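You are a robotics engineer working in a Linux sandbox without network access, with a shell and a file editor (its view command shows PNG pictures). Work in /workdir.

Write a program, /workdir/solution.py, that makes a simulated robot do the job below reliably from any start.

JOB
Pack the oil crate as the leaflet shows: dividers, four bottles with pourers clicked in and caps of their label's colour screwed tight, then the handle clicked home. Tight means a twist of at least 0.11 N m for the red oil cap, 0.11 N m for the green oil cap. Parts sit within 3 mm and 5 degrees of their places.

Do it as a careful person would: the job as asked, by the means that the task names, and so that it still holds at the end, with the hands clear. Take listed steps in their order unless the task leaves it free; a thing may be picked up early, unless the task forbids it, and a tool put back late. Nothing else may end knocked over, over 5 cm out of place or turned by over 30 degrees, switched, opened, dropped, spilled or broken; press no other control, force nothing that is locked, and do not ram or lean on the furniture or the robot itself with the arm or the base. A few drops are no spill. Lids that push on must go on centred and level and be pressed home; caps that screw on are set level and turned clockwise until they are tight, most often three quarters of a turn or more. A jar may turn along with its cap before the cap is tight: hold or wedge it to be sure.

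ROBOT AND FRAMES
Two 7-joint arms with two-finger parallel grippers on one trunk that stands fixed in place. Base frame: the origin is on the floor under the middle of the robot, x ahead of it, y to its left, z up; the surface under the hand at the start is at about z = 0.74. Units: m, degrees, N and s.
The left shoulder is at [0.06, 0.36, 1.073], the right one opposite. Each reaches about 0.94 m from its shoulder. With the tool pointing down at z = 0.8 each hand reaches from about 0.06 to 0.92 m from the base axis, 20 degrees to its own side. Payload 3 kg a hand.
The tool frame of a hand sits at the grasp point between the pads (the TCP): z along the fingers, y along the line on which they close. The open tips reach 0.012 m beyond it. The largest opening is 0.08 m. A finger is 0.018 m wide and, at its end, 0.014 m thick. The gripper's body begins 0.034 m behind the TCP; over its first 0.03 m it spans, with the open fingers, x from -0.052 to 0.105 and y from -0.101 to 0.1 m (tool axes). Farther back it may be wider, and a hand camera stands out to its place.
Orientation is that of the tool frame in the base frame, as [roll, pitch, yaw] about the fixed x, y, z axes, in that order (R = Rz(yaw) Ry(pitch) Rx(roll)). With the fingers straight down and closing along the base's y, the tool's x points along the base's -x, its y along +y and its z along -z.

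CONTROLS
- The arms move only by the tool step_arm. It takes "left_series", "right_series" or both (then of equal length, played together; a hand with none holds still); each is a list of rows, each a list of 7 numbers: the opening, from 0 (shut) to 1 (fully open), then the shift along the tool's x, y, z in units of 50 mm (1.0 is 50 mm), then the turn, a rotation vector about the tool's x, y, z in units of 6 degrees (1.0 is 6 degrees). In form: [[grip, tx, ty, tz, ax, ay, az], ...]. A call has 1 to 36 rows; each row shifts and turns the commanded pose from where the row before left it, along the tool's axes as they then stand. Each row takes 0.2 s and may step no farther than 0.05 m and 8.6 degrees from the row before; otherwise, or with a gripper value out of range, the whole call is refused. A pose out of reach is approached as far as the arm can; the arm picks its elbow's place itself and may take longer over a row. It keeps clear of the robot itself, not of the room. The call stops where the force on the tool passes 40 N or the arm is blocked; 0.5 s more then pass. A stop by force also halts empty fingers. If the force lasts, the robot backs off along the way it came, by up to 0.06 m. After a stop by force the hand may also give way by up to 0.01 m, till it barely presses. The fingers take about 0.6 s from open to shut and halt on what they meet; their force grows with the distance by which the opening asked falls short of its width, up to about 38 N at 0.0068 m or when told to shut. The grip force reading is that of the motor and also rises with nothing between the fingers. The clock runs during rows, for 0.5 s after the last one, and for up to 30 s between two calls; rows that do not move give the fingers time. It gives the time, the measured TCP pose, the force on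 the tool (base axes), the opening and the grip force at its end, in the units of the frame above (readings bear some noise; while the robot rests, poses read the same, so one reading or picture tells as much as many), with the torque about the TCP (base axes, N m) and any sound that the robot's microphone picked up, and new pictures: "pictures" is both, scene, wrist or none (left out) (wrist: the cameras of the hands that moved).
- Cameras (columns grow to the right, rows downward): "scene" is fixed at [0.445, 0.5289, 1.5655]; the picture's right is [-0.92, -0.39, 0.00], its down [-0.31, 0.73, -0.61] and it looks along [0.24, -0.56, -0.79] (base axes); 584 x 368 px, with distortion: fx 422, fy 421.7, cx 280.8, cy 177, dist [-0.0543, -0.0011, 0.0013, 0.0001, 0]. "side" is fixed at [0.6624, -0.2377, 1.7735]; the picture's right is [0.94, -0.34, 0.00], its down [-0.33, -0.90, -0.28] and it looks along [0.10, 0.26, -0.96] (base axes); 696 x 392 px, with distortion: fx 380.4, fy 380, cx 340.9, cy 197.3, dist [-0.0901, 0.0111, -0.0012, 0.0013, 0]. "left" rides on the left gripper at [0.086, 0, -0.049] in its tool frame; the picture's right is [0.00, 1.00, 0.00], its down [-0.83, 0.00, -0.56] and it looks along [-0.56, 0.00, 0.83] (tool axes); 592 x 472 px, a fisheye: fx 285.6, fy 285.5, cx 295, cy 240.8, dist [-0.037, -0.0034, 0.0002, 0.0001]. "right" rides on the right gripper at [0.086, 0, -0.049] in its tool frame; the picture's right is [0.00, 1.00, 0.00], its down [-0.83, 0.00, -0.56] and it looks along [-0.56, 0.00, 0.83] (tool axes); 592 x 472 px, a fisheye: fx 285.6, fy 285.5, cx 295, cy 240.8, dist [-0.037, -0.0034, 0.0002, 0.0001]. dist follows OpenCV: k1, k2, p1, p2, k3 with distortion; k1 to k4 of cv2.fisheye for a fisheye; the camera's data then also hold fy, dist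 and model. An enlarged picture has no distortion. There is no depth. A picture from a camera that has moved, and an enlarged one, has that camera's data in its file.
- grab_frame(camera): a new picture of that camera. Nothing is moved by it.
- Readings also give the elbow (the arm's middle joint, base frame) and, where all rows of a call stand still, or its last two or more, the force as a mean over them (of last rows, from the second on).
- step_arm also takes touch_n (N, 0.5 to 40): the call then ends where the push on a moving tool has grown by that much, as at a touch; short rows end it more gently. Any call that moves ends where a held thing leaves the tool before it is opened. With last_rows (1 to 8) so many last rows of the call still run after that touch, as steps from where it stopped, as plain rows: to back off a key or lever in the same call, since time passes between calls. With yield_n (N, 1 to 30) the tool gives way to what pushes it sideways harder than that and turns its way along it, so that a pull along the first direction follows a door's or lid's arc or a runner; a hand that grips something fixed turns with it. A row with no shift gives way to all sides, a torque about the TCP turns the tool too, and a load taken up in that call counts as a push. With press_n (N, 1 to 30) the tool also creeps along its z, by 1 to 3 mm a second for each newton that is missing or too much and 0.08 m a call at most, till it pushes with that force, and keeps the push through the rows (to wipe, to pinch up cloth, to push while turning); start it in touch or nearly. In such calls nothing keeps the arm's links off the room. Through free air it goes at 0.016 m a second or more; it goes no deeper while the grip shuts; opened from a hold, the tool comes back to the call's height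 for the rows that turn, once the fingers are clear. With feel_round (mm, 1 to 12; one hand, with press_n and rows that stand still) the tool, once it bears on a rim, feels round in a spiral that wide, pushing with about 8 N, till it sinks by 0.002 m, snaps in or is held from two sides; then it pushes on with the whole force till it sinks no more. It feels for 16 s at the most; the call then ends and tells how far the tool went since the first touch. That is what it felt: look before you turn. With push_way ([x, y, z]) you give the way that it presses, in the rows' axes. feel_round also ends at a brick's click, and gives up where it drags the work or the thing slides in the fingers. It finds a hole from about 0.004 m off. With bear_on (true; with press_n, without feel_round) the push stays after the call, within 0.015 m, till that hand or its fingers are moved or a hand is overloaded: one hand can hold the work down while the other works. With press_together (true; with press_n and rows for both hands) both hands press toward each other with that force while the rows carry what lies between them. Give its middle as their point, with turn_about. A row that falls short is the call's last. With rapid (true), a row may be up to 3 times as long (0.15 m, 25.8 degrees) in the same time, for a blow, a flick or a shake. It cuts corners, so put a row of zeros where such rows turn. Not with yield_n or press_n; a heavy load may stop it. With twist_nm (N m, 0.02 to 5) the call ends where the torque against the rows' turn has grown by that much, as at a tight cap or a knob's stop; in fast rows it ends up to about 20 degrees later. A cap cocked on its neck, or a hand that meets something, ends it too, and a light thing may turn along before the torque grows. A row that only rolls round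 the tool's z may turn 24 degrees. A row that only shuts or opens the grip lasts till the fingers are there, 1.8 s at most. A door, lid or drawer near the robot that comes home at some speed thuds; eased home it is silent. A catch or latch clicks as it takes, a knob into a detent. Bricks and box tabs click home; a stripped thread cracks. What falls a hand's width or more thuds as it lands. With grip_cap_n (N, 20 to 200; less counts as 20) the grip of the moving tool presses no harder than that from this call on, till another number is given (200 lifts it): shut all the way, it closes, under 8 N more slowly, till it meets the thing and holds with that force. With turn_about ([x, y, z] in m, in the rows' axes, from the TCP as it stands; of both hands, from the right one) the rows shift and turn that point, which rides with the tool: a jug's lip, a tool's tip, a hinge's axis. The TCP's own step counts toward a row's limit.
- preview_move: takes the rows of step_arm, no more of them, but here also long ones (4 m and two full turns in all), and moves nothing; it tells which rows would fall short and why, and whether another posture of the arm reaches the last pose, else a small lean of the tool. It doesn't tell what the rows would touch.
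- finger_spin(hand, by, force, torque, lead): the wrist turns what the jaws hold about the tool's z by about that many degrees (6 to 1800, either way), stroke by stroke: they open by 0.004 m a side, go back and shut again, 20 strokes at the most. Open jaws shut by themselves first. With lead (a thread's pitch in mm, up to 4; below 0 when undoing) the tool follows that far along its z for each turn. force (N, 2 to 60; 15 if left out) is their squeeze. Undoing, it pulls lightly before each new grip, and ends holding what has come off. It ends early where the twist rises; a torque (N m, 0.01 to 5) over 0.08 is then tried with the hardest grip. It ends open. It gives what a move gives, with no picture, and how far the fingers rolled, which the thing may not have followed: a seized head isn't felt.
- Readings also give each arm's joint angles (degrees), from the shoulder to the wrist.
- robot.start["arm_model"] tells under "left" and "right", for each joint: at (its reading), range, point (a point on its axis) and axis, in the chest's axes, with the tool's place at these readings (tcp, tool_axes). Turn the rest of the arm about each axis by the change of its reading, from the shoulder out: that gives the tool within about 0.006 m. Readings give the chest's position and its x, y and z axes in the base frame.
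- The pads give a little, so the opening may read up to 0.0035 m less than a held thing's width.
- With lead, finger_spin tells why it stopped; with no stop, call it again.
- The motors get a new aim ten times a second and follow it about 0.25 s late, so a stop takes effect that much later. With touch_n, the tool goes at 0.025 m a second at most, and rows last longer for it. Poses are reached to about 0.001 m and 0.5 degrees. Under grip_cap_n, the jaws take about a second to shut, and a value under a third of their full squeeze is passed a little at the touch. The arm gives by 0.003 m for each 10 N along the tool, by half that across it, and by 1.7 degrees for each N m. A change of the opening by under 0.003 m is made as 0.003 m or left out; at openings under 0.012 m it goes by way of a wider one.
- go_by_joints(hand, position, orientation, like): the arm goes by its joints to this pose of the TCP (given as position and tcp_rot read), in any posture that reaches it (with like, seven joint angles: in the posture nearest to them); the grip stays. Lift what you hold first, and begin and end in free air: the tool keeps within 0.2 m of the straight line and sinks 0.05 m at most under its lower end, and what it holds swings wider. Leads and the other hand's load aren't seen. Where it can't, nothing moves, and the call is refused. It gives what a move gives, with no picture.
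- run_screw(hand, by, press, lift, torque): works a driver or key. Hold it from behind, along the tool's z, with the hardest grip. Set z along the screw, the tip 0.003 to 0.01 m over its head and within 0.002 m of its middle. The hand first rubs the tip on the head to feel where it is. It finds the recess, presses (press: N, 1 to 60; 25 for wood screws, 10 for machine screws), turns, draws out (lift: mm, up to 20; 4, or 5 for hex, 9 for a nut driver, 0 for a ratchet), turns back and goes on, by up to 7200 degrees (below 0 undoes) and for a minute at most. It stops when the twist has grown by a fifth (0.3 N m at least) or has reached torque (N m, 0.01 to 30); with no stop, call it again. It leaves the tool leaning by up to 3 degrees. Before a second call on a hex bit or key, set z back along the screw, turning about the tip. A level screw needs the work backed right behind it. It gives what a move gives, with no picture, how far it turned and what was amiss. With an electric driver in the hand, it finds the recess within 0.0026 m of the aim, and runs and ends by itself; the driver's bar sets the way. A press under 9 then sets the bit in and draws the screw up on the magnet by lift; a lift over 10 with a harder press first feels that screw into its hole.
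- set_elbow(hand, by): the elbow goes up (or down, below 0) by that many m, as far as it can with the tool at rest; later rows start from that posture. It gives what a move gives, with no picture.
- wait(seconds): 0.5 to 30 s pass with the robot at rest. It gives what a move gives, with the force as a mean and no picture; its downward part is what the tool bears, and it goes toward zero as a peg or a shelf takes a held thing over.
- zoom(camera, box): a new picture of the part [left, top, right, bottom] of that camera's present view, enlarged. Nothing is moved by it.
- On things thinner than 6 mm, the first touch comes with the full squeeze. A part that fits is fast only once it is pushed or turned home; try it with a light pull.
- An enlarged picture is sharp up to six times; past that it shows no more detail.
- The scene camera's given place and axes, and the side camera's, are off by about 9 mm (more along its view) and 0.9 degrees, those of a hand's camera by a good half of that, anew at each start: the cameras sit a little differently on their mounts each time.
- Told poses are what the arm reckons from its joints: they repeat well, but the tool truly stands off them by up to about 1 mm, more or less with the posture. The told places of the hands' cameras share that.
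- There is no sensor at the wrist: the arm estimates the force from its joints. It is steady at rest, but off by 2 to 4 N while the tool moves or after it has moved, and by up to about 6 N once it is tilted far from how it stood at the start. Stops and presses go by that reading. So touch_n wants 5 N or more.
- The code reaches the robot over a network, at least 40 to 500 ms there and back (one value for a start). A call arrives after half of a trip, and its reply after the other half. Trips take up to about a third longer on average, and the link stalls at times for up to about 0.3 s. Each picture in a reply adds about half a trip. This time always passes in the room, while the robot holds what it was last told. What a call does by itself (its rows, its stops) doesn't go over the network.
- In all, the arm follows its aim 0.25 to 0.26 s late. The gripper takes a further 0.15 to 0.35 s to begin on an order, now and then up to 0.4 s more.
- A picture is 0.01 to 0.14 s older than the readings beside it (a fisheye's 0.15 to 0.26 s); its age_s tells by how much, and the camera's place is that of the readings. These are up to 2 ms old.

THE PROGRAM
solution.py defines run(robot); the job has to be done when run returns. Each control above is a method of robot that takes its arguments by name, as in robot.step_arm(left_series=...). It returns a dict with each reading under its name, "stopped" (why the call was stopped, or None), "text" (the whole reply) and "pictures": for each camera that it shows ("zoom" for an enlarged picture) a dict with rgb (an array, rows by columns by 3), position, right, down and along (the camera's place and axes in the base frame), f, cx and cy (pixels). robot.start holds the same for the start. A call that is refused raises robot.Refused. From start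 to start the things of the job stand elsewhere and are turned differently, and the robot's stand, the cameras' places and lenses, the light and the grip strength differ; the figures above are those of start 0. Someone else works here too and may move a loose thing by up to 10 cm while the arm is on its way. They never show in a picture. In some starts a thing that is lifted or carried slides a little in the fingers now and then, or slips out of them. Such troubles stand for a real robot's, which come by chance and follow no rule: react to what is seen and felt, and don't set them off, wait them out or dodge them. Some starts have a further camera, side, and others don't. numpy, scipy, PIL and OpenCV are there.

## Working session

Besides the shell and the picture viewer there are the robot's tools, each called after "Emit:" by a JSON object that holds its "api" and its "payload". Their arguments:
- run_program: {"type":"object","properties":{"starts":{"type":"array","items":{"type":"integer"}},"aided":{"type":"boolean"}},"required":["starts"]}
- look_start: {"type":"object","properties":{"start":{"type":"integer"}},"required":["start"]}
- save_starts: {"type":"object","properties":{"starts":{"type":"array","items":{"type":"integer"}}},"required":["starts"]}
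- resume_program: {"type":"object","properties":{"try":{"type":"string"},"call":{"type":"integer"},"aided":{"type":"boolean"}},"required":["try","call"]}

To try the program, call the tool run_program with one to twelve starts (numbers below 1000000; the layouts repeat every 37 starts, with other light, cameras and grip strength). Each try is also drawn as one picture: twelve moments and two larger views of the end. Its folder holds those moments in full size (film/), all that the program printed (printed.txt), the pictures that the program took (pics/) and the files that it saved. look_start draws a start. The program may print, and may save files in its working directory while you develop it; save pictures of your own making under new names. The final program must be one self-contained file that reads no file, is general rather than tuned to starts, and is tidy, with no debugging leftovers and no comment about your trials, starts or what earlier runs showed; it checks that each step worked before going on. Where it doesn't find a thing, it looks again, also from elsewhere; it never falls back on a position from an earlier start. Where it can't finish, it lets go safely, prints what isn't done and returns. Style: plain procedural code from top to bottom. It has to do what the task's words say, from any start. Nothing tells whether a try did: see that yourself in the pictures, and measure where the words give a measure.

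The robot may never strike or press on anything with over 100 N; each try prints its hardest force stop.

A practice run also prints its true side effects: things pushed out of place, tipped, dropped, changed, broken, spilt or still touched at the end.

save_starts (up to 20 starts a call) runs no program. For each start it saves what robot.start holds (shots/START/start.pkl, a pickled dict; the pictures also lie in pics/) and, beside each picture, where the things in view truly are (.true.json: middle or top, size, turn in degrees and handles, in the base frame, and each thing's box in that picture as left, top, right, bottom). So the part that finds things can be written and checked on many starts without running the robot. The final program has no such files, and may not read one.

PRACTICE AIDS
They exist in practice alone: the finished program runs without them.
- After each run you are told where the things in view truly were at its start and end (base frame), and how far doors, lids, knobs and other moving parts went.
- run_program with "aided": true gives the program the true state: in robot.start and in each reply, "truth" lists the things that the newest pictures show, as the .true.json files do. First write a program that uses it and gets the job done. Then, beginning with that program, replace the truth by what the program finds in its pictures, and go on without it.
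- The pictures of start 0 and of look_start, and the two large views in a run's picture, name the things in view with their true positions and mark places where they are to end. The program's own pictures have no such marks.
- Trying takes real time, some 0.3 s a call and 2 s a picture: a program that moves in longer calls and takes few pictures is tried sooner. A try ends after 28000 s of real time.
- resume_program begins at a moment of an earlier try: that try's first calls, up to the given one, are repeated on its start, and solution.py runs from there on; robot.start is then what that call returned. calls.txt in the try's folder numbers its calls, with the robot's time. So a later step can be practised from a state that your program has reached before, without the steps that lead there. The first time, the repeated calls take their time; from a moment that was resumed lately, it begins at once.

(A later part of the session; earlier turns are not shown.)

```bash
cd /workdir && cat src/c_fit.py src/d_find.py
```

```text
def ramp(values, zero, one):
    return np.clip((values - zero) / (one - zero), 0, 1)


def tint_map(view, tint):
    """How much each pixel looks like a material, judged against the wood of the table."""
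    if tint not in view.maps:
        light, red, yellow = np.moveaxis(view.image - world.wood[view.hand], 2, 0)
        pale = ramp(red, -0.05, -0.1) * ramp(red, -0.3, -0.22) * ramp(yellow, -0.07, -0.13)
        if tint == "red":
            likeness = ramp(red, 0.2, 0.4) * ramp(yellow - 0.3 * red, -0.14, -0.24)
        elif tint == "green":
            likeness = ramp(red, -0.2, -0.36)
        elif tint == "white":
            likeness = pale * (0.6 + 0.4 * ramp(light, -0.5, -0.2))
        elif tint == "pine":
            likeness = ramp(red, 0.035, 0.075) * ramp(red, 0.38, 0.3) * ramp(yellow, -0.04, 0.02) * ramp(yellow, 0.34, 0.26)
        elif tint == "walnut":
            likeness = ramp(red + 0.4 * yellow, 0.03, 0.08) * ramp(red, 0.42, 0.32) * ramp(light, 0.0, -0.2) * ramp(yellow, 0.34, 0.26)
        elif tint == "brass":
            likeness = ramp(yellow - red, 0.05, 0.16) * ramp(red, -0.2, -0.12)
        elif tint == "glass":
            likeness = ramp(red, -0.02, -0.06) * ramp(red, -0.26, -0.18) * ramp(yellow, -0.1, -0.04) * ramp(light, -0.9, -0.6)
        elif tint == "table":
            likeness = ramp(abs(red), 0.1, 0.06) * ramp(abs(yellow - 0.01), 0.12, 0.07) * ramp(light, -0.6, -0.4)
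        elif tint == "tray":
            likeness = ramp(light, -0.2, -0.35) * ramp(yellow, -0.08, -0.14)
        elif tint == "bright":
            likeness = light + 2 * yellow
        else:
            likeness = np.ones_like(light)
        view.maps[tint] = likeness.astype(np.float32)
    return view.maps[tint]


# ---------------------------------------------------------------- fitting edges

def pose_in(thing, view):
    """Where a thing was when the picture was taken: a held one rides with its tool."""
    return view.tool @ thing.grip if thing.holder == view.hand else thing.pose


def in_sight(view, points, apart_from):
    """Which points are in the picture and behind neither the hand nor a known thing."""
    eye = camera_of(view)[:3, 3]
    seen = in_picture(view, project(view, points)) & ~behind_hand(view, points)
    for other in world.things:
        if other is not apart_from and seen.any():
            back = inverse(pose_in(other, view))
            own_eye, own_points = apply(back, eye), apply(back, points)
            near = seen & hidden(own_eye, own_points, [SHAPES[other.kind].hull])
            if near.any():
                seen[near] = ~hidden(own_eye, own_points[near], SHAPES[other.kind].solids)
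    return seen


def outline(view, thing, pose, limit=400):
    """Samples of the edges that the thing would show at this pose, in its own axes."""
    model = SHAPES[thing.kind]
    eye = apply(inverse(pose), camera_of(view)[:3, 3])
    first, second = [((eye - model.points) * face).sum(1) > 0 for face in model.faces]
    keep = np.flatnonzero(np.where(model.smooth, first != second, first | second))
    keep = keep[~hidden(eye, model.points[keep], model.solids)]
    keep = keep[in_sight(view, apply(pose, model.points[keep]), thing)]
    keep = keep[np.unique(np.linspace(0, len(keep) - 1, min(limit, len(keep))).astype(int))]
    return SimpleNamespace(view=view, points=model.points[keep], tangents=model.tangents[keep], tints=model.tints[keep],
                           inward=-(model.faces[0] + model.faces[1])[keep], crease=(first & second)[keep])


def trace(edges, pose):
    """Pixel places of edge samples at a pose in the camera's axes, and their normals toward the inside."""
    spots = pixels(edges.view, apply(pose, edges.points))
    along = pixels(edges.view, apply(pose, edges.points + 1e-4 * edges.tangents)) - spots
    inward = pixels(edges.view, apply(pose, edges.points + 1e-4 * edges.inward)) - spots
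    normals = along[:, ::-1] * [1, -1] / (np.linalg.norm(along, axis=1)[:, None] + 1e-12)
    return spots, normals * np.where((normals * inward).sum(1) < 0, -1, 1)[:, None]


def tint_at(edges, spots):
    likeness = np.zeros(spots.shape[:-1], np.float32)
    for tint in set(edges.tints):
        likeness[edges.tints == tint] = sample(tint_map(edges.view, tint), spots[edges.tints == tint])
    return likeness


def contrast(edges, spots, normals, gap):
    """The step across each sample, and how well the colours on its two sides suit the thing."""
    image = edges.view.image
    spots, near, far = [values.astype(np.float32) for values in (spots, gap * normals, np.maximum(gap, 2.5) * normals)]
    step = np.sqrt((sample(image, spots + near) - sample(image, spots - near)) ** 2 @ np.ones(3, np.float32))
    inner, outer = tint_at(edges, spots + far), tint_at(edges, spots - far)
    either = edges.crease[:, None] | (edges.tints == "any")[:, None]
    return step, 0.15 + 0.85 * np.where(either, np.maximum(inner, outer), inner * (1 - 0.4 * outer))


def slopes(all_edges, poses, values, free):
    """How the samples' pixels move with each of the free values."""
    moved = []
    for nudged in [values] + [values + 1e-5 * np.eye(len(values))[k] for k in free]:
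        moved.append(np.vstack([pixels(edges.view, apply(pose, edges.points)) for edges, pose in zip(all_edges, poses(nudged))]))
    rates = (np.stack(moved[1:], -1) - moved[0][..., None]) / 1e-5
    return np.split(rates, np.cumsum([len(edges.points) for edges in all_edges])[:-1])


def search(all_edges, poses, values, ranges):
    """Tries a grid of values within the ranges and returns those under which the edges show best."""
    free = np.flatnonzero(ranges)
    count = {1: 20, 2: 12, 3: 7, 4: 4}[len(free)]
    tries = grid(*[span(ranges[k], ranges[k] / count) for k in free])
    score = np.zeros(len(tries))
    for edges, pose, rates in zip(all_edges, poses(values), slopes(all_edges, poses, values, free)):
        spots, normals = trace(edges, pose)
        stride = np.linalg.norm(np.einsum("nik,ni->nk", rates, normals) * ranges[free] / count, axis=1)
        gap = np.clip(0.7 * stride, 1.3, 8)[:, None, None]
        step, suits = contrast(edges, spots[:, None] + tries @ rates.swapaxes(1, 2), normals[:, None], gap)
        score += ramp(stride, 0, 0.3 * stride.max() + 1e-9) @ (step / (step + 0.15) * suits)
    best = values.copy()
    best[free] += tries[np.argmax(score * (1 - 0.03 * ((tries / ranges[free]) ** 2).sum(1)))]
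    return best


def nearest_edge(edges, pose, window):
    """Offset in pixels to the likeliest edge across each sample, and a weight for it."""
    spots, normals = trace(edges, pose)
    offsets = span(2 * window + 1, 0.5)
    line = spots[:, None] + normals[:, None] * offsets[:, None]
    sideways = normals[:, None, ::-1] * [1, -1]
    step, suits = np.mean([contrast(edges, line + k * sideways, normals[:, None], 1.0) for k in (-1.2, 0, 1.2)], axis=0)
    peak = (step >= np.roll(step, -1, 1)) & (step > np.roll(step, 1, 1))
    peak[:, [0, -1]] = False
    best = np.clip((peak * suits * step / (step + 0.15) * np.exp(-0.5 * (offsets / window) ** 2)).argmax(1), 1, len(offsets) - 2)
    rows = np.arange(len(best))
    before, top, after = step[rows, best - 1], step[rows, best], step[rows, best + 1]
    offset = offsets[best] + peak[rows, best] * 0.25 * (before - after) / np.minimum(before - 2 * top + after, -1e-6)
    return offset, peak[rows, best] * suits[rows, best] * ramp(top, 0.025, 0.1), normals


def settle(all_edges, poses, values, spreads, windows):
    """Robust least squares on the edges; returns the values and the share of the samples that agree."""
    free = np.flatnonzero(spreads)
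    values, start = values.copy(), values[free]
    for window in windows:
        found = [nearest_edge(edges, pose, window) for edges, pose in zip(all_edges, poses(values))]
        offset, weight, normals = [np.concatenate(part) for part in zip(*found)]
        rates = np.einsum("nik,ni->nk", np.vstack(slopes(all_edges, poses, values, free)), normals)
        stiffness, change = 1 / spreads[free] ** 2, np.zeros(len(free))
        for scale in (1, 0.6, 0.4):
            weighted = rates.T * weight / (1 + ((offset - rates @ change) / (window * scale)) ** 2) ** 2
            change = np.linalg.solve(weighted @ rates + np.diag(stiffness), weighted @ offset + stiffness * (start - values[free]))
        values[free] += change
    return values, np.mean(weight * ramp(abs(offset - rates @ change), 2.0, 1.0))


def fit_pose(thing, views, ranges, spreads, pivot=None):
    """Fits a thing to its edges. Ranges and spreads are shifts and turns in the pivot's axes.

    Returns the pose (of a held thing: in the tool's axes), how well it fits, and how many samples told.
    """
    pose = thing.grip if thing.holder else thing.pose
    pivot = frame(apply(pose, SHAPES[thing.kind].middle)) if pivot is None else pivot
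    bases = [view.tool if thing.holder else np.eye(4) for view in views]
    ranges, spreads = np.array(ranges, float), np.array(spreads, float)
    quality = count = 0
    for scale in (1, 0.25, 0):
        if scale and not ranges.any():
            continue
        seen = [(outline(view, thing, base @ pose, 400 if scale == 0 else 40 + 120 // len(views)), inverse(camera_of(view)) @ base)
                for view, base in zip(views, bases)]
        seen = [(edges, lens) for edges, lens in seen if len(edges.points) > 5]
        if not seen:
            return pose, 0, 0

        def moved(values):
            return pivot @ frame(values[:3], values[3:]) @ inverse(pivot) @ pose

        def poses(values):
            changed = moved(values)
            return [lens @ changed for _, lens in seen]

        all_edges = [edges for edges, _ in seen]
        if scale:
            values = search(all_edges, poses, np.zeros(6), ranges * scale)
        else:
            values, quality = settle(all_edges, poses, np.zeros(6), spreads, (3, 2, 1.5))
            count = sum(len(edges.points) for edges in all_edges)
        pose = moved(values)
    return pose, quality, count


def finger_edges(view, with_palm):
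    half = vec(0, view.width / 2, 0, 0, view.width / 2, 0)
    lines = [(FINGER_EDGES + half) * [1, side, 1, 1, side, 1] for side in (1, -1)] + [PALM_EDGE] * (2 * with_palm)
    starts, ends = np.vstack(lines)[:, :3], np.vstack(lines)[:, 3:]
    points = np.vstack([starts + part * (ends - starts) for part in np.linspace(0, 1, 6)])
    tangents = np.tile((ends - starts) / np.linalg.norm(ends - starts, axis=1)[:, None], (6, 1))
    seen = in_picture(view, pixels(view, apply(inverse(world.mount[view.hand]), points)))
    return SimpleNamespace(view=view, points=points[seen], tangents=tangents[seen], inward=tangents[seen],
                           tints=np.full(seen.sum(), "any"), crease=np.ones(seen.sum(), bool))


def remounted(hand, values):
    """The camera's mount after a shift, and a turn about the grasp point."""
    return frame(values[:3], values[3:6]) @ world.mount[hand]


def calibrate_on_fingers(hand, views):
    for ranges in (vec(0.018, 0.014, 0.024, 0, 0, 0), vec(0.004, 0.004, 0.004, 0, 0, 0), None):
        all_edges = [finger_edges(view, True) for view in views]

        def poses(values):
            return [inverse(remounted(hand, values))] * len(views)

        if ranges is None:
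            values, quality = settle(all_edges, poses, np.zeros(6), vec(0.01, 0.01, 0.01, 0.6, 0.6, 0.6), (3, 2, 1.5, 1.2, 1.2))
        else:
            values = search(all_edges, poses, np.zeros(6), ranges)
        world.mount[hand] = remounted(hand, values)
    return quality


def calibrate_on_crate(hand, views):
    """Trims the mount so that the fingers still fit and all views agree on one place of the crate."""
    crate = world.crate
    on_fingers = [finger_edges(view, False) for view in views]
    on_crate = [edges for edges in (outline(view, crate, crate.pose) for view in views) if len(edges.points) > 30]

    def poses(values):
        back = inverse(remounted(hand, values))
        pose = crate.pose @ frame(values[6:9], (0, 0, values[9]))
        return [back] * len(on_fingers) + [back @ inverse(edges.view.tool) @ pose for edges in on_crate]

    spreads = vec(0.001, 0.001, 0.001, 0.4, 0.4, 0.4, 0.002, 0.002, 0.001, 1)
    values, _ = settle(on_fingers + on_crate, poses, np.zeros(10), spreads, (2.5, 2, 1.5, 1.2, 1.2))
    world.mount[hand] = remounted(hand, values)
    return values


def measure_wood(hand, views):
    """The colour that this hand's camera gives the table."""
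    points = grid(np.arange(0.58, 0.9, 0.01), np.arange(-0.5, 0.45, 0.01), [TABLE])
    colours = np.vstack([sample(view.image, project(view, points))[in_sight(view, points, None)] for view in views])
    light, red, yellow = colours.T
    world.wood[hand] = np.median(colours[(light > np.percentile(light, 40)) & (yellow > 0.12) & (yellow < 0.5) & (abs(red - 0.15) < 0.17)], axis=0)


# ---------------------------------------------------------------- finding things

CELL = 0.002
AREA = ((0.38, 1.08), (-0.78, 0.62))

# For each kind, the ways it can rest: its turn, the period of its yaw, and (height, tint) of telling cuts through it.
RESTS = {
    "crate": [((0, 0, 0), 180, [(0.057, "pine"), (0.05, "brass")])],
    "red bottle": [((0, 0, 0), 180, [(0.124, "glass"), (0.045, "red")]), ((0, 90, 0), 360, [(0.025, "glass"), (0.03, "red")])],
    "green bottle": [((0, 0, 0), 180, [(0.124, "glass"), (0.045, "green")]), ((0, 90, 0), 360, [(0.025, "glass"), (0.03, "green")])],
    "handle": [((0, 0, 0), 180, [(0.15, "walnut"), (0.11, "walnut"), (0.06, "walnut")]),
               ((90, 0, 0), 360, [(0.009, "walnut")])],
    "divider": [((0, 0, 0), 180, [(0.052, "pine"), (0.035, "pine")]), ((180, 0, 0), 180, [(0.052, "pine"), (0.035, "pine")]),
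                ((90, 0, 0), 360, [(0.003, "pine")])],
    "red cap": [((0, 0, 0), 0, [(0.026, "red")]), ((0, 90, 0), 360, [(0.016, "red")])],
    "green cap": [((0, 0, 0), 0, [(0.026, "green")]), ((0, 90, 0), 360, [(0.016, "green")])],
    "pourer": [((0, 0, 0), 0, [(0.0105, "white")]), ((0, 112, 0), 360, [(0.0105, "white")]), ((0, 64, 0), 360, [(0.0105, "white")])],
}
COUNTS = {"crate": 1, "red bottle": 2, "green bottle": 2, "handle": 1, "divider": 2, "red cap": 2, "green cap": 2, "pourer": 4}

# The quality of a fit from which on a thing counts as seen, and that from which on no better fit is looked for.
GOOD_FIT = {"crate": 0.45, "bottle": 0.35, "handle": 0.4, "divider": 0.5, "cap": 0.55, "pourer": 0.55}
CLEAR_FIT = {"crate": 0.72, "bottle": 0.45, "handle": 0.55, "divider": 0.65, "cap": 0.7, "pourer": 0.7}


def family(thing):
    return thing.kind.split()[-1]


def middle_of(thing):
    return apply(thing.pose, SHAPES[thing.kind].middle)


def cloud_of(thing):
    return apply(thing.pose, SHAPES[thing.kind].cloud)


def resting(kind, turn):
    """The pose of a kind that rests on z = 0 with this turn, its middle over the origin."""
    pose = frame(turn=turn)
    middle = apply(pose, SHAPES[kind].middle)
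    return shifted(pose, (-middle[0], -middle[1], -apply(pose, SHAPES[kind].cloud)[:, 2].min()))


def cells_of(area):
    xs, ys = [np.arange(low, high, CELL) for low, high in area]
    return grid(xs, ys, [0.0]).reshape(len(xs), len(ys), 3)


def layer(views, cells, tint, height):
    """The mean likeness to a tint over the views in a level cut through the room, and the weight of those views."""
    total, weights = np.zeros(cells.shape[:2], np.float32), np.zeros(cells.shape[:2], np.float32)
    coarse = cells[::4, ::4] + height * UP

    def spread_out(values):
        to_fine = np.array([[0.25, 0, 0], [0, 0.25, 0]])
        return cv2.warpAffine(values.astype(np.float32), to_fine, total.shape[::-1], flags=cv2.INTER_LINEAR | cv2.WARP_INVERSE_MAP,
                              borderMode=cv2.BORDER_REPLICATE)

    for view in views:
        rays = apply(inverse(view.tool), coarse) - world.mount[view.hand][:3, 3]
        spots = project(view, coarse)
        clear = in_picture(view, spots) & (rays[..., 2] > -0.85 * rays[..., 0])
        weight = spread_out(clear / (1 + (np.linalg.norm(rays, axis=-1) / 0.4) ** 4))
        total += weight * cv2.remap(tint_map(view, tint), spread_out(spots), None, cv2.INTER_LINEAR)
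        weights += weight
    return total / (weights + 0.1), weights


def stencil(kind, pose, height, tint):
    """A kernel that favours the tint in a cut through the thing, and disfavours it round about."""
    model = SHAPES[kind]
    reach = span(np.linalg.norm(model.high - model.low) / 2 + 0.016, CELL)
    points = apply(inverse(pose), grid(reach, reach, [height]))
    inside, solid = np.zeros(len(points), bool), np.zeros(len(points), bool)
    for part in model.solids:
        within = depth_in(part, points) > 0
        solid |= within
        inside |= within & (part.tint == tint)
    inside, solid = [mask.reshape(len(reach), -1).astype(np.uint8) for mask in (inside, solid)]
    if kind == "crate":
        solid = cv2.morphologyEx(solid, cv2.MORPH_CLOSE, np.ones((55, 55), np.uint8), borderValue=0)
    distance = cv2.distanceTransform(1 - solid, cv2.DIST_L2, 3) * CELL
    around = (distance > 0.005) & (distance < 0.014)
    return (inside / inside.sum() - 0.8 * around / around.sum()).astype(np.float32)


def guesses(kind, views, area, limit):
    """Likely poses of a kind, grouped by place, best first."""
    cells = cells_of(area)
    maps = []
    for turn, period, cuts in RESTS[kind]:
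        rest = resting(kind, turn)
        layers = [(layer(views, cells, tint, TABLE + 0.003 + height)[0], stencil(kind, rest, height, tint)) for height, tint in cuts]
        yaws = np.arange(0, period, 6 if kind in ("crate", "divider", "handle") else 20) if period else [0]
        best, best_yaw = np.full(cells.shape[:2], -1.0), np.zeros(cells.shape[:2])
        for yaw in yaws:
            score = 0
            for likeness, kernel in layers:
                spin = cv2.getRotationMatrix2D(((len(kernel) - 1) / 2,) * 2, float(yaw), 1)
                score = score + np.log(np.maximum(cv2.filter2D(likeness, -1, cv2.warpAffine(kernel, spin, kernel.shape)), 0) + 0.05)
            score = np.exp(score / len(layers)) - 0.05
            best_yaw[score > best] = yaw
            best = np.maximum(best, score)
        maps.append((rest, best, best_yaw))
    overall = np.max([best for _, best, _ in maps], axis=0)
    for _ in range(limit):
        top = np.unravel_index(overall.argmax(), overall.shape)
        if overall[top] < 0.08:
            return
        near = np.linalg.norm(cells - cells[top], axis=2) < (0.03 if kind in ("crate", "handle", "divider") else 0.016)
        poses = []
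        for rest, best, best_yaw in maps:
            peak = np.unravel_index((best * near).argmax(), near.shape)
            if best[peak] > 0.6 * overall[top]:
                poses.append(upright(*cells[peak][:2], level_at(cells[peak]), best_yaw[peak]) @ rest)
        overall[near] = 0
        yield poses


def is_round(thing):
    return family(thing) in ("cap", "pourer")


def nearest_views(thing, views, count):
    points = cloud_of(thing)[::7]
    merit = [in_sight(view, points, thing).mean() * view.focal[0] / np.linalg.norm(camera_of(view)[:3, 3] - middle_of(thing))
             for view in views]
    return [views[k] for k in np.argsort(merit)[::-1][:count] if merit[k] > 0.3 * max(merit)]


def fit_resting(thing, views, shift, turn, rise=0.002):
    """Fits a thing that rests on a level surface; returns its pose and the quality of the fit."""
    slant = min(tilt_of(thing.pose), 180 - tilt_of(thing.pose))
    turn = 0 if is_round(thing) and slant < 10 else turn
    sway = 6 if thing.kind == "divider" and slant < 20 and not thing.seat else 0
    pivot = upright(*middle_of(thing) - (0.022 * UP if sway else 0), yaw_of(thing.pose))
    pose, quality, count = fit_pose(thing, views, (shift, shift, 0, sway * (len(views) < 3), 0, turn), (0.005, 0.005, rise, sway / 3, 0, turn), pivot)
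    return pose, quality * min(1, count / 30)


def is_inside_another(thing):
    return any((depth_in(SHAPES[other.kind].hull, apply(inverse(other.pose), cloud_of(thing))) > 0.001).mean() > 0.25
               for other in world.things)


def look_alikes(kind, pose):
    """The poses that a guess can't tell from its own."""
    lying = 20 < tilt_of(pose) < 160
    turns = [(0, 0, 0), (0, 0, 180)] if lying else [(0, 0, 0)]
    if "bottle" in kind and not lying:
        turns += [(0, 0, 45), (0, 0, 90), (0, 0, 135)]
    if kind == "pourer" and not lying:
        turns += [(180, 0, 0)]
    middle = apply(pose, SHAPES[kind].middle)
    spins = (0, 90) if "bottle" in kind and lying else (0,)
    return [frame(middle, turn) @ shifted(pose, -middle) @ upright(0, 0, 0, spin) for turn in turns for spin in spins]


def judge(kind, poses, views):
    """Fits each guess at one place, and returns the best as a thing with the quality of its fit."""
    best, best_quality = None, -1
    for pose in [alike for pose in poses for alike in look_alikes(kind, pose)]:
        thing = Thing(kind, pose)
        if is_inside_another(thing):
            continue
        turn = 8 if kind in ("crate", "divider", "handle") else 25
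        thing.pose, quality = fit_resting(thing, nearest_views(thing, views, 4), 0.008, turn)
        quality += 0.04 * (tilt_of(pose) < 10 and is_round(thing))
        if quality > best_quality and not is_inside_another(thing):
            best, best_quality = thing, quality
    return best, best_quality


def around(place, reach):
    return [(middle - reach, middle + reach) for middle in place[:2]]


def missing_count(kind):
    return COUNTS[kind] - sum(thing.kind == kind for thing in world.things)


def find_missing(views, kind, area=AREA):
    """Looks in the views for the things of a kind that aren't known; adds and returns those found."""
    found = []
    for poses in guesses(kind, views, area, 2 * missing_count(kind) + 5) if missing_count(kind) else ():
        thing, quality = judge(kind, poses, views)
        if thing and quality > GOOD_FIT[family(thing)]:
            world.things.append(thing)
            found.append(thing)
        if not missing_count(kind):
            break
    return found
```

```bash
cd /workdir && cat src/e_table.py src/f_arm.py src/g_plan.py
```

```text
# ---------------------------------------------------------------- the table and its trays

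TRAY_HALF = vec(0.15, 0.125)

# Half sizes and heights of the stands in which some parts come.
STANDS = {"divider": ((0.04, 0.012), 0.017), "handle": ((0.076, 0.018), 0.03)}


def find_trays(views, cells):
    dark = layer(views, cells, "tray", TABLE + 0.008)[0]
    reach = span(0.23, CELL)
    points = grid(reach, reach, [0.0])
    yaws, scores = np.arange(-15, 16, 1.5), []
    for yaw in yaws:
        outside = (abs(apply(upright(0, 0, 0, -yaw), points)[:, :2]) - TRAY_HALF).max(1).reshape(len(reach), -1)
        kernel = (-np.sign(outside) * (abs(outside) < 0.02)).astype(np.float32)
        scores.append(cv2.filter2D(dark, -1, kernel / kernel.clip(0).sum(), borderType=cv2.BORDER_CONSTANT))
    scores, trays = np.array(scores), []
    for _ in range(2):
        turn, *place = np.unravel_index(scores.argmax(), scores.shape)
        if scores.max() < 0.3:
            break
        trays.append(upright(*cells[tuple(place)][:2], TABLE, yaws[turn]))
        scores[:, np.linalg.norm(cells - cells[tuple(place)], axis=2) < 0.24] = 0
    return trays


def off_tray(points):
    """Level distance from the nearest tray's outline; below zero on a tray."""
    distances = [(abs(apply(inverse(tray), points)[..., :2]) - TRAY_HALF).max(-1) for tray in world.trays]
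    return np.min(distances + [np.ones(points.shape[:-1])], axis=0)


def level_at(points):
    return np.where(off_tray(points) < 0, TRAY, TABLE)[()]


def room_at(points):
    """How far the level surface goes on around each point."""
    return sample(world.room, (points[..., 1::-1] - (AREA[1][0], AREA[0][0])) / CELL)


def map_table(views):
    """Maps where there is level room, and what stands in the hands' way besides the parts."""
    cells = cells_of(AREA)
    outside = off_tray(cells)
    xs, ys = cells[..., 0], cells[..., 1]
    across = (ys[0] > ys[outside < 0].min() - 0.14) & (ys[0] < ys[outside < 0].max() + 0.14)
    wood = layer(views, cells, "table", TABLE)[0]
    profile = np.median((wood + layer(views, cells, "bright", TABLE)[0])[:, across], axis=1)
    front = xs[2:-2, 0][np.argmax((profile[4:] - profile[:-4]) * (abs(xs[2:-2, 0] - xs[outside < 0].min() + 0.08) < 0.075))]

    parts = np.vstack([cloud_of(thing) for thing in world.things])
    near_part = cKDTree(parts[:, :2]).query(cells[..., :2], distance_upper_bound=0.03)[0] < 0.03
    strange = ((wood < 0.3) & (outside > 0.006) & ~near_part & (xs > front)).astype(np.uint8)
    strange = cv2.blur(strange.astype(np.float32), (21, 21)) > 0.5
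    heights = np.minimum(0.01 + 1.2 * CELL * np.cumsum(strange, axis=0), 0.22) * strange
    heights[(outside > -0.012) & (outside < 0.002)] = 0.012
    for pose, half, height in world.stands:
        heights[(abs(apply(inverse(pose), cells)[..., :2]) < half).all(-1)] = height

    level = (heights == 0) & (xs > front) & (xs < xs[outside < 0].max()) & across
    world.room = cv2.distanceTransform(np.pad(level, 1).astype(np.uint8), cv2.DIST_L2, 5)[1:-1, 1:-1] * CELL
    world.fixtures = (cells + (TABLE + heights)[..., None] * UP)[::4, ::4][heights[::4, ::4] > 0]


# ---------------------------------------------------------------- moving the arms

HOME = {"left": (0.45, 0.45, 1.08), "right": (0.45, -0.45, 1.08)}
SIDE = {"left": 1, "right": -1}
FINGERS_DOWN = frame(turn=(0, 180, 0))
FULL_OPENING = 0.08


class Trouble(Exception):
    """A step went wrong; a fresh look at the table may show how to go on."""


def tool_of(hand):
    pose = frame(world.reading[hand + "_position"])
    pose[:3, :3] = Rotation.from_euler("xyz", world.reading[hand + "_tcp_rot"], degrees=True).as_matrix()
    return pose


def width_of(hand):
    return world.reading[hand + "_gripper_width"]


def held_by(hand):
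    return next((thing for thing in world.things if thing.holder == hand), None)


def call(control, **arguments):
    """Uses one of the robot's controls, keeps its readings, and notices when a held thing is gone."""
    reply = getattr(world.robot, control)(**arguments)
    world.reading.update(reply)
    for hand in HANDS:
        moved = hand + "_series" in arguments or arguments.get("hand") == hand
        if moved and (reply["stopped"] or "press_n" in arguments or control == "finger_spin"):
            world.aim[hand] = tool_of(hand)
    for hand in HANDS:
        thing = held_by(hand)
        if thing:
            relocate(thing, tool_of(hand) @ thing.grip)
            if width_of(hand) < 0.5 * world.held_width[hand]:
                thing.holder = None
                raise Trouble(f"the {thing.kind} slipped out of the {hand} hand")
    return reply


def tool_pose(place, yaw, lean=(0, 0, 0)):
    """At yaw 0 the fingers close along y with the camera toward the robot; lean is a level rotation vector."""
    return frame(place, lean) @ upright(0, 0, 0, yaw) @ FINGERS_DOWN


def middle_yaw(hand, place):
    """The yaw at which the wrist's last joint is in the middle of its range."""
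    return bearing(place - SHOULDER[hand]) - 45 * SIDE[hand]


def angles_of(hand, pose):
    axis = np.cross(-UP, pose[:3, 2])
    lean = axis / (np.linalg.norm(axis) + 1e-12) * (180 - tilt_of(pose))
    middle = middle_yaw(hand, pose[:3, 3])
    return middle + wrap(yaw_of(frame(turn=-lean) @ pose @ FINGERS_DOWN) - middle), lean


def spare_reach(hand, pose):
    """How much farther from the shoulder the wrist could be."""
    along = pose[:3, 2]
    flange = pose[:3, 3] - 0.207 * along - SHOULDER[hand]
    return 0.719 - np.hypot(flange @ along, np.linalg.norm(np.cross(flange, along)) - 0.088)


def steps_between(hand, start, goal, stride):
    (yaw, lean), (last_yaw, last_lean) = angles_of(hand, start), angles_of(hand, goal)
    way = goal[:3, 3] - start[:3, 3]
    count = int(max(np.linalg.norm(way) / stride, (abs(last_yaw - yaw) + np.linalg.norm(last_lean - lean)) / 8)) + 1
    return [tool_pose(start[:3, 3] + part * way, yaw + part * (last_yaw - yaw), lean + part * (last_lean - lean))
            for part in np.arange(1, count + 1) / count]


def still(hand, count):
    return [[world.opening[hand] / FULL_OPENING, 0, 0, 0, 0, 0, 0]] * count


def turning(hand, step, count):
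    """Rows that each roll the tool by so many degrees, clockwise as it looks along its fingers."""
    return [[world.opening[hand] / FULL_OPENING, 0, 0, 0, 0, 0, step / 6]] * count


def rows_along(hand, poses):
    steps = [inverse(last) @ pose for last, pose in zip([world.aim[hand]] + poses, poses)]
    return [[float(value) for value in (world.opening[hand] / FULL_OPENING, *step[:3, 3] / 0.05, *turn_of(step) / 6)] for step in steps]


def poses_through(hand, goals, stride):
    """Steps that lead from the present aim through the poses, with a pause at each corner."""
    poses = []
    for goal in goals:
        poses += poses[-1:] + steps_between(hand, poses[-1] if poses else world.aim[hand], goal, stride)
    return poses


def rows_through(hand, goals, stride=0.04):
    return rows_along(hand, poses_through(hand, goals, stride))


def play(series, pictures="none", **options):
    """Plays rows for one hand or both; returns the last reply."""
    count = max(map(len, series.values()))
    for first in range(0, count, 36):
        parts = {hand: (rows + still(hand, count))[:count][first:first + 36] for hand, rows in series.items()}
        for hand, rows in parts.items():
            for row in np.array(rows):
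                world.aim[hand] = world.aim[hand] @ frame(0.05 * row[1:4], 6 * row[4:])
        reply = call("step_arm", **{hand + "_series": rows for hand, rows in parts.items()}, **options,
                     pictures=pictures if first + 36 >= count else "none")
        if reply["stopped"] and not options:
            raise Trouble(f"the arm was stopped: {reply['stopped']}")
        if reply["stopped"]:
            break
    return reply


def is_at(hand, goal):
    miss = inverse(tool_of(hand)) @ goal
    return np.linalg.norm(miss[:3, 3]) < 0.0025 and np.linalg.norm(turn_of(miss)) < 1.2


def move(hand, *goals, stride=0.04, pictures="none"):
    """Moves through the poses and makes sure that the last one is reached."""
    for _ in range(3):
        reply = play({hand: rows_through(hand, goals, stride) + still(hand, 2 * (pictures != "none"))}, pictures)
        if not goals or is_at(hand, goals[-1]):
            return reply
        world.aim[hand], goals = tool_of(hand), goals[-1:]
    raise Trouble(f"the {hand} arm doesn't reach its aim")


def can_reach(hand, *goals):
    poses = poses_through(hand, goals, 0.04)
    rows = rows_along(hand, poses[::-(len(poses) // 36 + 1)][::-1])
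    return "short" not in world.robot.preview_move(**{hand + "_series": rows})["text"]


def feel(hand, by, force):
    """Moves slowly till something is touched; tells whether it was."""
    return bool(play({hand: rows_through(hand, [shifted(world.aim[hand], by)], 0.004)}, touch_n=force)["stopped"])


def lift(hand, height):
    play({hand: rows_through(hand, [shifted(world.aim[hand], height * UP)], 0.02)})


def is_held_up(hand):
    return tool_of(hand)[2, 3] - world.aim[hand][2, 3] > 0.0016


def wiggle(hand):
    """Slides the tool round in a small level spiral and back to its middle."""
    spiral = [shifted(world.aim[hand], 0.000125 * k * heading(40 * k)) for k in (*range(4, 25), 12, 0)]
    play({hand: rows_along(hand, spiral)})


def set_opening(hand, opening):
    world.opening[hand] = min(opening, FULL_OPENING)
    play({hand: still(hand, 1)})


def view_from(hand, picture):
    return make_view(hand, picture, world.reading[hand + "_position"], width_of(hand))


def look(hand, *goals):
    """Moves through the poses, if any, and takes a picture at rest."""
    return view_from(hand, move(hand, *goals, pictures="wrist")["pictures"][hand])


def enlarge(view, points):
    """A new, enlarged picture of these points from where the view was taken."""
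    spots, size = project(view, points), vec(*view.image.shape[1::-1])
    half = np.clip(np.ptp(spots, axis=0).max() / 2 + 12, 140, 200)
    middle = np.clip((spots.min(0) + spots.max(0)) / 2, half, size - half)
    box = [int(value) for value in (*(middle - half), *(middle + half))]
    return view_from(view.hand, call("zoom", camera=view.hand, box=box)["pictures"]["zoom"])


# ---------------------------------------------------------------- choosing grips and ways

# For each family: how wide it is between the pads, and how much wider the fingers open around it.
GRIP_WIDTH = {"crate": 0.0088, "divider": 0.005, "bottle": 0.026, "pourer": 0.013, "cap": 0.032, "handle": 0.013}
GRIP_PLAY = {"crate": 0.016, "divider": 0.018, "bottle": 0.016, "pourer": 0.014, "cap": 0.016, "handle": 0.016}
RELEASE_PLAY = 0.008

# Where along its axis a toppled thing is held, and how wide it is there.
TOPPLED_GRIP = {"bottle": (0.12, 0.026), "pourer": (0.0105, 0.0225), "cap": (0.015, 0.032)}


def hand_boxes(opening):
    """Low and high corners of the boxes that make up the half of a hand on its +y side."""
    half = opening / 2
    return np.array([[(-0.0095, half, -0.008), (0.0095, half + 0.0145, 0.012)],
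                     [(-0.012, half + 0.004, -0.034), (0.012, half + 0.026, -0.008)],
                     [(-0.026, 0, -0.105), (0.026, 0.103, -0.034)],
                     [(-0.053, 0, -0.09), (0.106, 0.017, -0.034)],
                     [(-0.05, 0, -0.2), (0.05, 0.105, -0.105)]])


def hand_points(opening, step):
    half = np.vstack([grid(*[np.linspace(a, b, int((b - a) / step) + 2) for a, b in box.T]) for box in hand_boxes(opening)])
    return np.vstack([half, half * (1, -1, 1)])


HAND_CORNERS = hand_points(0.04, 1)


def obstacles(*ignored):
    """Points of all that stands around, and the thing to which each belongs."""
    things = [thing for thing in world.things if not (thing.holder or thing in ignored or thing.seat and world.crate.holder)]
    clouds = [world.fixtures] + [cloud_of(thing) for thing in things]
    return np.vstack(clouds), np.repeat(np.array([None] + things), [len(cloud) for cloud in clouds])


def is_toppled(thing):
    return family(thing) in TOPPLED_GRIP and tilt_of(thing.pose) > 20


def can_park(thing):
    return thing is not None and not thing.seat and family(thing) in TOPPLED_GRIP


def rate(hand, tool, opening, around):
    """The cost of a tool pose, and the loose things that would have to make way for it."""
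    place = tool[:3, 3]
    yaw, _ = angles_of(hand, tool)
    spare, off_middle = spare_reach(hand, tool), abs(yaw - middle_yaw(hand, place))
    if spare < 0.004 or off_middle > 150 or SIDE[hand] * place[1] < -0.25:
        return np.inf, set()
    corners = apply(tool, HAND_CORNERS)
    if (corners[:, 2] - level_at(corners)).min() < 0.0005:
        return np.inf, set()
    points, owners = around
    local = apply(inverse(tool), points)
    local[:, 1] = abs(local[:, 1])
    near = (abs(local[:, :2]).max(1) < 0.13) & (local[:, 2] < 0.03)
    boxes, local = hand_boxes(opening)[:, :, None], local[near]
    gaps = np.linalg.norm(np.maximum(boxes[:, 0] - local, local - boxes[:, 1]).clip(0), axis=2).min(0)
    blockers = set(filter(can_park, set(owners[near][gaps < 0.004])))
    gap = gaps[[owner not in blockers for owner in owners[near]] if blockers else ...].min(initial=1)
    if gap < 0.001:
        return np.inf, set()
    cost = ramp(gap, 0.016, 0.004) + 6 * ramp(gap, 0.004, 0.001) + ramp(spare, 0.02, 0.004) + 0.4 * (off_middle / 150) ** 2
    return cost + 3 * len(blockers), blockers


def way_to_hold(hold, width, cost=0.0, lean=np.eye(4), rest=np.eye(4)):
    """The tool's pose in a thing's axes; the thing may have to follow a lean of the tool, and may be put down at a slant."""
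    return SimpleNamespace(hold=hold, width=width, cost=cost, lean=lean, rest=rest)


def toppled_holds(thing):
    """Holds from the side of the thing's top, each with the least slant at which it can then be put down."""
    (height, width), tilt = TOPPLED_GRIP[family(thing)], tilt_of(thing.pose)
    upward = thing.pose[2, :3]
    spins = [bearing(-upward)] if tilt < 170 else range(0, 360, 30)
    slants = sorted(turn[1] + more for turn, _, _ in RESTS[thing.kind] for more in range(0, 32, 2))
    rests = [resting(thing.kind, (0, slant, 0)) for slant in slants if slant < tilt - 20]
    ways = []
    for spin, pitch, yaw, beyond in grid(spins, span(54, 3), (0, 180), (0, 0.003, 0.006)):
        hold = frame((0, 0, height), (0, pitch - tilt, 0)) @ tool_pose((0, 0, beyond), yaw)
        rest = next((rest for rest in rests if apply(rest @ hold, HAND_CORNERS)[:, 2].min() > 0.002), None)
        if rest is not None:
            spun = upright(0, 0, 0, spin)
            steepest = max(abs(pitch), abs(pitch - tilt + tilt_of(rest)))
            ways.append(way_to_hold(spun @ hold, width, 0.15 * tilt_of(rest) + 0.02 * steepest + 50 * beyond, rest=rest @ inverse(spun)))
    return ways


def holds(thing):
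    width = GRIP_WIDTH[family(thing)]
    if is_toppled(thing):
        return toppled_holds(thing)
    if family(thing) == "crate":
        return [way_to_hold(upright(0, 0, 0, side) @ tool_pose((0.0556, along, 0.058), yaw), width)
                for side, along, yaw in grid(range(0, 360, 90), (-0.027, 0.027), (90, -90))]
    if family(thing) == "divider":
        top = frame((0, 0, 0.047)) if tilt_of(thing.pose) < 90 else frame((0, 0, 0.009), (180, 0, 0))
        ways = [way_to_hold(top @ tool_pose((along, 0, 0), yaw), width, 60 * abs(along) + 0.3 * abs(roll),
                            frame((0, 0, 0.041), (roll, 0, 0)) @ frame((0, 0, -0.041)))
                for along, yaw, roll in grid((0, -0.016, 0.016, -0.028, 0.028), (0, 180), span(14, 2))]
        return [way for way in ways if tilt_of(thing.pose @ way.hold @ way.lean) > 173]
    if family(thing) == "handle":
        return [way_to_hold(tool_pose((0, 0, 0.15), yaw, (roll, 0, 0)), width, 0.15 * abs(roll)) for yaw, roll in grid((0, 180), span(24, 3))]
    height = {"bottle": 0.121, "pourer": 0.0265, "cap": 0.027}[family(thing)]
    return [way_to_hold(tool_pose((0, 0, height + 0.00012 * abs(pitch)), yaw) @ frame(turn=(0, pitch, 0)), width, 0.6 * abs(pitch))
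            for yaw, pitch in grid(range(0, 360, 15), span(14, 7))]


def pick_options(hand, thing):
    """The ways in which this hand can take the thing, cheapest first."""
    around, options = obstacles(thing), []
    for way in sorted(holds(thing), key=lambda way: way.cost):
        if options and way.cost > min(option.cost for option in options) + 4:
            break
        pick = thing.pose @ way.hold @ way.lean
        cost, blockers = rate(hand, pick, way.width + GRIP_PLAY[family(thing)], around)
        cost += 3 * sum(hand == other and apart(pick, failed) < 0.02 and np.linalg.norm(turn_of(inverse(pick) @ failed)) < 25
                        for other, failed in world.failed_picks)
        if cost < np.inf:
            options.append(SimpleNamespace(**{**vars(way), "cost": way.cost + cost}, hand=hand, thing=thing, pick=pick, blockers=blockers))
    return sorted(options, key=lambda option: option.cost)[:4 if is_round(thing) else 30]


def all_pick_options(thing):
    return sorted((option for hand in HANDS for option in pick_options(hand, thing)), key=lambda option: option.cost)


def plan_move(options, targets, ignored=()):
    """The cheapest pick together with a way to put the thing at one of the target poses, or None."""
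    best = None
    for option in options:
        hand, around = option.hand, obstacles(option.thing, *ignored)
        for target in targets:
            if best and option.cost >= best.cost:
                break
            put = target @ option.rest @ option.hold
            cost, blockers = rate(hand, put, option.width + RELEASE_PLAY, around)
            cost += option.cost + abs(angles_of(hand, put)[0] - angles_of(hand, option.pick)[0]) / 900
            if cost < (best.cost if best else np.inf):
                best = SimpleNamespace(**{**vars(option), "cost": cost, "blockers": option.blockers | blockers},
                                       target=target @ option.rest, put=put)
    return best


def turned_alike(pose, step):
    return [pose @ upright(0, 0, 0, yaw) for yaw in range(0, 360, step)]


def within_reach(hand, tool):
    toward = heading(bearing(SHOULDER[hand] - tool[:3, 3]))
    while spare_reach(hand, tool) < 0.004:
        tool = shifted(tool, 0.003 * toward)
    return tool


def route_down(hand, goal):
    """Poses that lead to a goal close by: level till over it, then down."""
    return [shifted(goal, max(0, world.aim[hand][2, 3] - goal[2, 3]) * UP), goal]


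def route(hand, goal):
    """Poses that lead to the goal: up, across above all that stands between, and down."""
    start, held = world.aim[hand], held_by(hand)
    origin = vec(AREA[0][0] - 0.3, AREA[1][0] - 0.3)
    heights = np.full((260, 400), TRAY, np.float32)

    def cells(points):
        return tuple(np.clip(((points[:, :2] - origin) / 0.005).astype(int), 0, np.array(heights.shape) - 1).T)

    points = obstacles()[0]
    np.maximum.at(heights, cells(points), points[:, 2])
    heights = cv2.dilate(heights, cv2.getStructuringElement(cv2.MORPH_ELLIPSE, (9, 9)))
    body = hand_points(max(width_of(hand), world.opening[hand]), 0.015)
    if held:
        body = np.vstack([body, apply(held.grip, SHAPES[held.kind].cloud) + 0.012 * UP])
    top = max(start[2, 3], goal[2, 3])
    for pose in [start] + steps_between(hand, start, goal, 0.015):
        points = apply(pose, body)
        top = max(top, pose[2, 3] + (heights[cells(points)] + 0.015 - points[:, 2]).max())
    return [within_reach(hand, shifted(pose, (top - pose[2, 3]) * UP)) for pose in (start, goal) if top > pose[2, 3] + 0.001] + [goal]
```

```bash
cd /workdir && cat src/h_look.py
```

```text
# ---------------------------------------------------------------- keeping track of things

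# Poses of the right hand for looking over the table (x, y, yaw, lean); the left hand mirrors them.
SURVEY = [(0.66, -0.34, -75, (0, 0, 0)), (0.60, -0.32, 0, (0, 15, 0)), (0.80, -0.32, 0, (0, -12, 0)),
          (0.70, -0.28, 80, (15, 0, 0)), (0.76, -0.32, 170, (0, 0, 0))]

# How far a held thing is searched for, and how far it is likely to be, from where it was: shifts and turns in the tool's axes.
# A held divider is seen only edge-on, which tells too little.
GRIP_RANGES = {"bottle": (0, 0, 0.003, 3, 8, 6), "pourer": (0.003, 0, 0.002, 0, 12, 0), "cap": (0.003, 0, 0, 0, 10, 0),
               "handle": (0.006, 0, 0, 8, 5, 0)}
GRIP_SPREADS = {"bottle": (0.001, 0.0003, 0.001, 1, 2, 3), "pourer": (0.001, 0.0003, 0.001, 1, 3, 0),
                "cap": (0.001, 0.0003, 0.0002, 1, 3, 0), "handle": (0.002, 0.0003, 0.001, 4, 2, 0.5)}


def survey(attempt):
    """Pictures of the table from both hands; each further attempt takes them from other places."""
    aside = 0.06 * heading(137 * attempt) * (attempt > 0)
    views = []
    for x, y, yaw, lean in SURVEY:
        goals = {"right": tool_pose(vec(x, y, 1.03) + aside, yaw, lean),
                 "left": tool_pose(vec(x, -0.14 - y, 1.03) + aside, -yaw, vec(*lean) * (-1, 1, 1))}
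        series = {hand: rows_through(hand, [within_reach(hand, goals[hand])], 0.045) + still(hand, 2) for hand in HANDS}
        pictures = play(series, "wrist")["pictures"]
        views += [view_from(hand, pictures[hand]) for hand in HANDS]
    return views


def parent_of(seat):
    return seat.below.part if seat.below else world.crate


def seat_pose(seat):
    return parent_of(seat).pose @ seat.pose


def cloud_in(seat):
    return apply(seat_pose(seat), SHAPES[seat.kind].cloud)


def open_seats():
    """The seats of the present step that still need work."""
    seats = [seat for seat in world.seats if not seat.done]
    return [seat for seat in seats if seat.stage == seats[0].stage]


def relocate(thing, pose):
    """Notes a thing's new pose, and that of all that is packed in it."""
    change = pose @ inverse(thing.pose)
    for other in world.things:
        if other.seat and parent_of(other.seat) is thing:
            relocate(other, change @ other.pose)
    thing.pose = pose


def put_on_level(thing):
    """Sets the height of a loose thing by the surface on which it rests."""
    gap = level_at(middle_of(thing)) - cloud_of(thing)[:, 2].min()
    if abs(gap) < 0.008:
        relocate(thing, shifted(thing.pose, gap * UP))


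def locate(thing, views, shift, turn, rise):
    """Measures a resting thing anew close to where it was; tells whether it is there."""
    pose, quality = fit_resting(thing, views, shift, turn, rise)
    if quality < CLEAR_FIT[family(thing)] and not thing.seat:
        pose, quality = max((pose, quality + 0.03), fit_resting(thing, views, 2.5 * shift, 2.5 * turn, rise), key=lambda fit: fit[1])
    if quality > GOOD_FIT[family(thing)]:
        relocate(thing, pose)
    return quality > GOOD_FIT[family(thing)]


def measure_grip(thing, views):
    """Measures how a thing sits in the fingers; tells whether it was seen."""
    ranges, spreads, before = vec(*GRIP_RANGES[family(thing)]), vec(*GRIP_SPREADS[family(thing)]), thing.grip

    def fit_from(slide):
        thing.grip = slide @ before
        grip, quality, count = fit_pose(thing, views, ranges, spreads, np.eye(4))
        return quality * min(1, count / 20), grip

    quality, grip = fit_from(np.eye(4))
    if quality < CLEAR_FIT[family(thing)]:
        ranges[2], spreads[2] = 0.003, 0.002
        slides = [frame((0, 0, sunk), (0, pitch, 0)) for sunk in (0, 0.005, 0.01, 0.015) for pitch in (-14, 0, 14)]
        quality, grip = max([(quality + 0.1, grip), *map(fit_from, slides)], key=lambda fit: fit[0])
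    thing.grip = grip if quality > 0.45 else before
    thing.pose = tool_of(thing.holder) @ thing.grip
    return quality > 0.45


def calibrate(views):
    """Finds out how the hand cameras sit and see, and finds the crate on the way."""
    own = {hand: [view for view in views if view.hand == hand] for hand in HANDS}
    for hand in HANDS:
        calibrate_on_fingers(hand, own[hand])
        measure_wood(hand, own[hand])
    if find_missing(views, "crate"):
        world.crate = world.things[0]
        for hand in HANDS:
            calibrate_on_crate(hand, own[hand])


def find_crate_again(views, area):
    """Looks for a crate that has been moved, with all that is in it; tells whether it was found."""
    crate, things = world.crate, world.things
    world.things = [thing for thing in things if thing.holder]
    found = find_missing(views, "crate", area)
    world.things = things
    if found:
        relocate(crate, upright(*found[0].pose[:2, 3], crate.pose[2, 3], yaw_of(crate.pose) + wrap(yaw_of(found[0].pose) - yaw_of(crate.pose), 180)))
    return bool(found) and locate(crate, nearest_views(crate, views, 4), 0.004, 3, 0.002)


def make_way_for(hand):
    for other in world.busy - {hand}:
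        move(other, *route(other, tool_pose(HOME[other], 0)))
    world.busy = {hand}


def inspect(thing):
    """Looks closely, from two sides, at how a thing rests near its place."""
    place = middle_of(thing)
    hand = "left" if place[1] > -0.05 else "right"
    make_way_for(hand)
    world.opening[hand] = FULL_OPENING
    views = []
    for turn in (-50, 50):
        poses = [within_reach(hand, tool_pose(place + rise * UP, middle_yaw(hand, place) + turn)) for rise in np.arange(0.06, 0.25, 0.02)]
        ratings = [rate(hand, pose, FULL_OPENING, obstacles()) for pose in poses]
        pose = next((pose for pose, (cost, blockers) in zip(poses, ratings) if cost < 2 and not blockers), poses[-1])
        views.append(look(hand, *route(hand, pose)))
    world.things.remove(thing)
    found = find_missing(views, thing.kind, around(place, 0.06 + SHAPES[thing.kind].high[2] / 2))
    if not found:
        raise Trouble(f"the {thing.kind} can't be made out")
    put_on_level(found[0])


def find_in_seat(seat, views):
    """Looks whether a missing part has dropped into this seat."""
    thing, fits = Thing(seat.kind, None, seat=seat), []
    for height in (0, 0.005, 0.01, 0.015):
        thing.pose = shifted(seat_pose(seat), height * UP)
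        fits.append(fit_resting(thing, nearest_views(thing, views, 4), 0.002, 2, 0.003))
    thing.pose, quality = max(fits, key=lambda fit: fit[1])
    if quality > GOOD_FIT[family(thing)]:
        seat.part = thing
        world.things.append(thing)


def tell_dividers_apart(views):
    """One divider comes with its slot up and one with its slot down; settles which is which."""
    dividers = [thing for thing in world.things if thing.kind == "divider" and not thing.seat]
    if len(dividers) < 2:
        return
    fits = []
    for divider in dividers:
        fits.append([])
        for pose in sorted((divider.pose, divider.pose @ frame((0, 0, 0.056), (180, 0, 0))), key=tilt_of):
            divider.pose = pose
            fits[-1].append(fit_resting(divider, nearest_views(divider, views, 8), 0, 0))
    order = max(((0, 1), (1, 0)), key=lambda order: sum(both[k][1] for both, k in zip(fits, order)))
    for divider, both, k in zip(dividers, fits, order):
        divider.pose = both[k][0]


def take_stock(views):
    """Brings the list of things up to date; returns the kinds that are still missing."""
    world.trays = find_trays(views, cells_of(AREA)) or world.trays
    if not locate(world.crate, nearest_views(world.crate, views, 4), 0.008, 8, 0.002) and not find_crate_again(views, AREA):
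        return ["crate"]
    for thing in list(world.things):
        settled = thing is world.crate or (thing.seat and thing.seat.done)
        if not settled and not locate(thing, nearest_views(thing, views, 4), 0.008, 8, 0.002):
            world.things.remove(thing)
            if thing.seat:
                thing.seat.part = None
    for kind in COUNTS:
        find_missing(views, kind)
    for seat in open_seats():
        if not seat.part and missing_count(seat.kind):
            find_in_seat(seat, views)
    tell_dividers_apart(views)
    for thing in world.things:
        if not thing.seat:
            put_on_level(thing)
    return [kind for kind in COUNTS if missing_count(kind)]


def look_over_table():
    for hand in HANDS:
        world.opening[hand] = FULL_OPENING
        lift(hand, max(0, 1.03 - tool_of(hand)[2, 3]))
    world.busy = set(HANDS)
    for attempt in range(4):
        views = survey(attempt)
        if not world.crate:
            calibrate(views)
        missing = take_stock(views) if world.crate else ["crate"]
        if not missing:
            break
    else:
        raise Trouble("can't find: " + ", ".join(missing))
    if not world.stands:
        world.stands = [(thing.pose.copy(), *STANDS[thing.kind]) for thing in world.things if thing.kind in STANDS]
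    map_table(views)
    for thing in list(filter(is_toppled, world.things)):
        inspect(thing)
```

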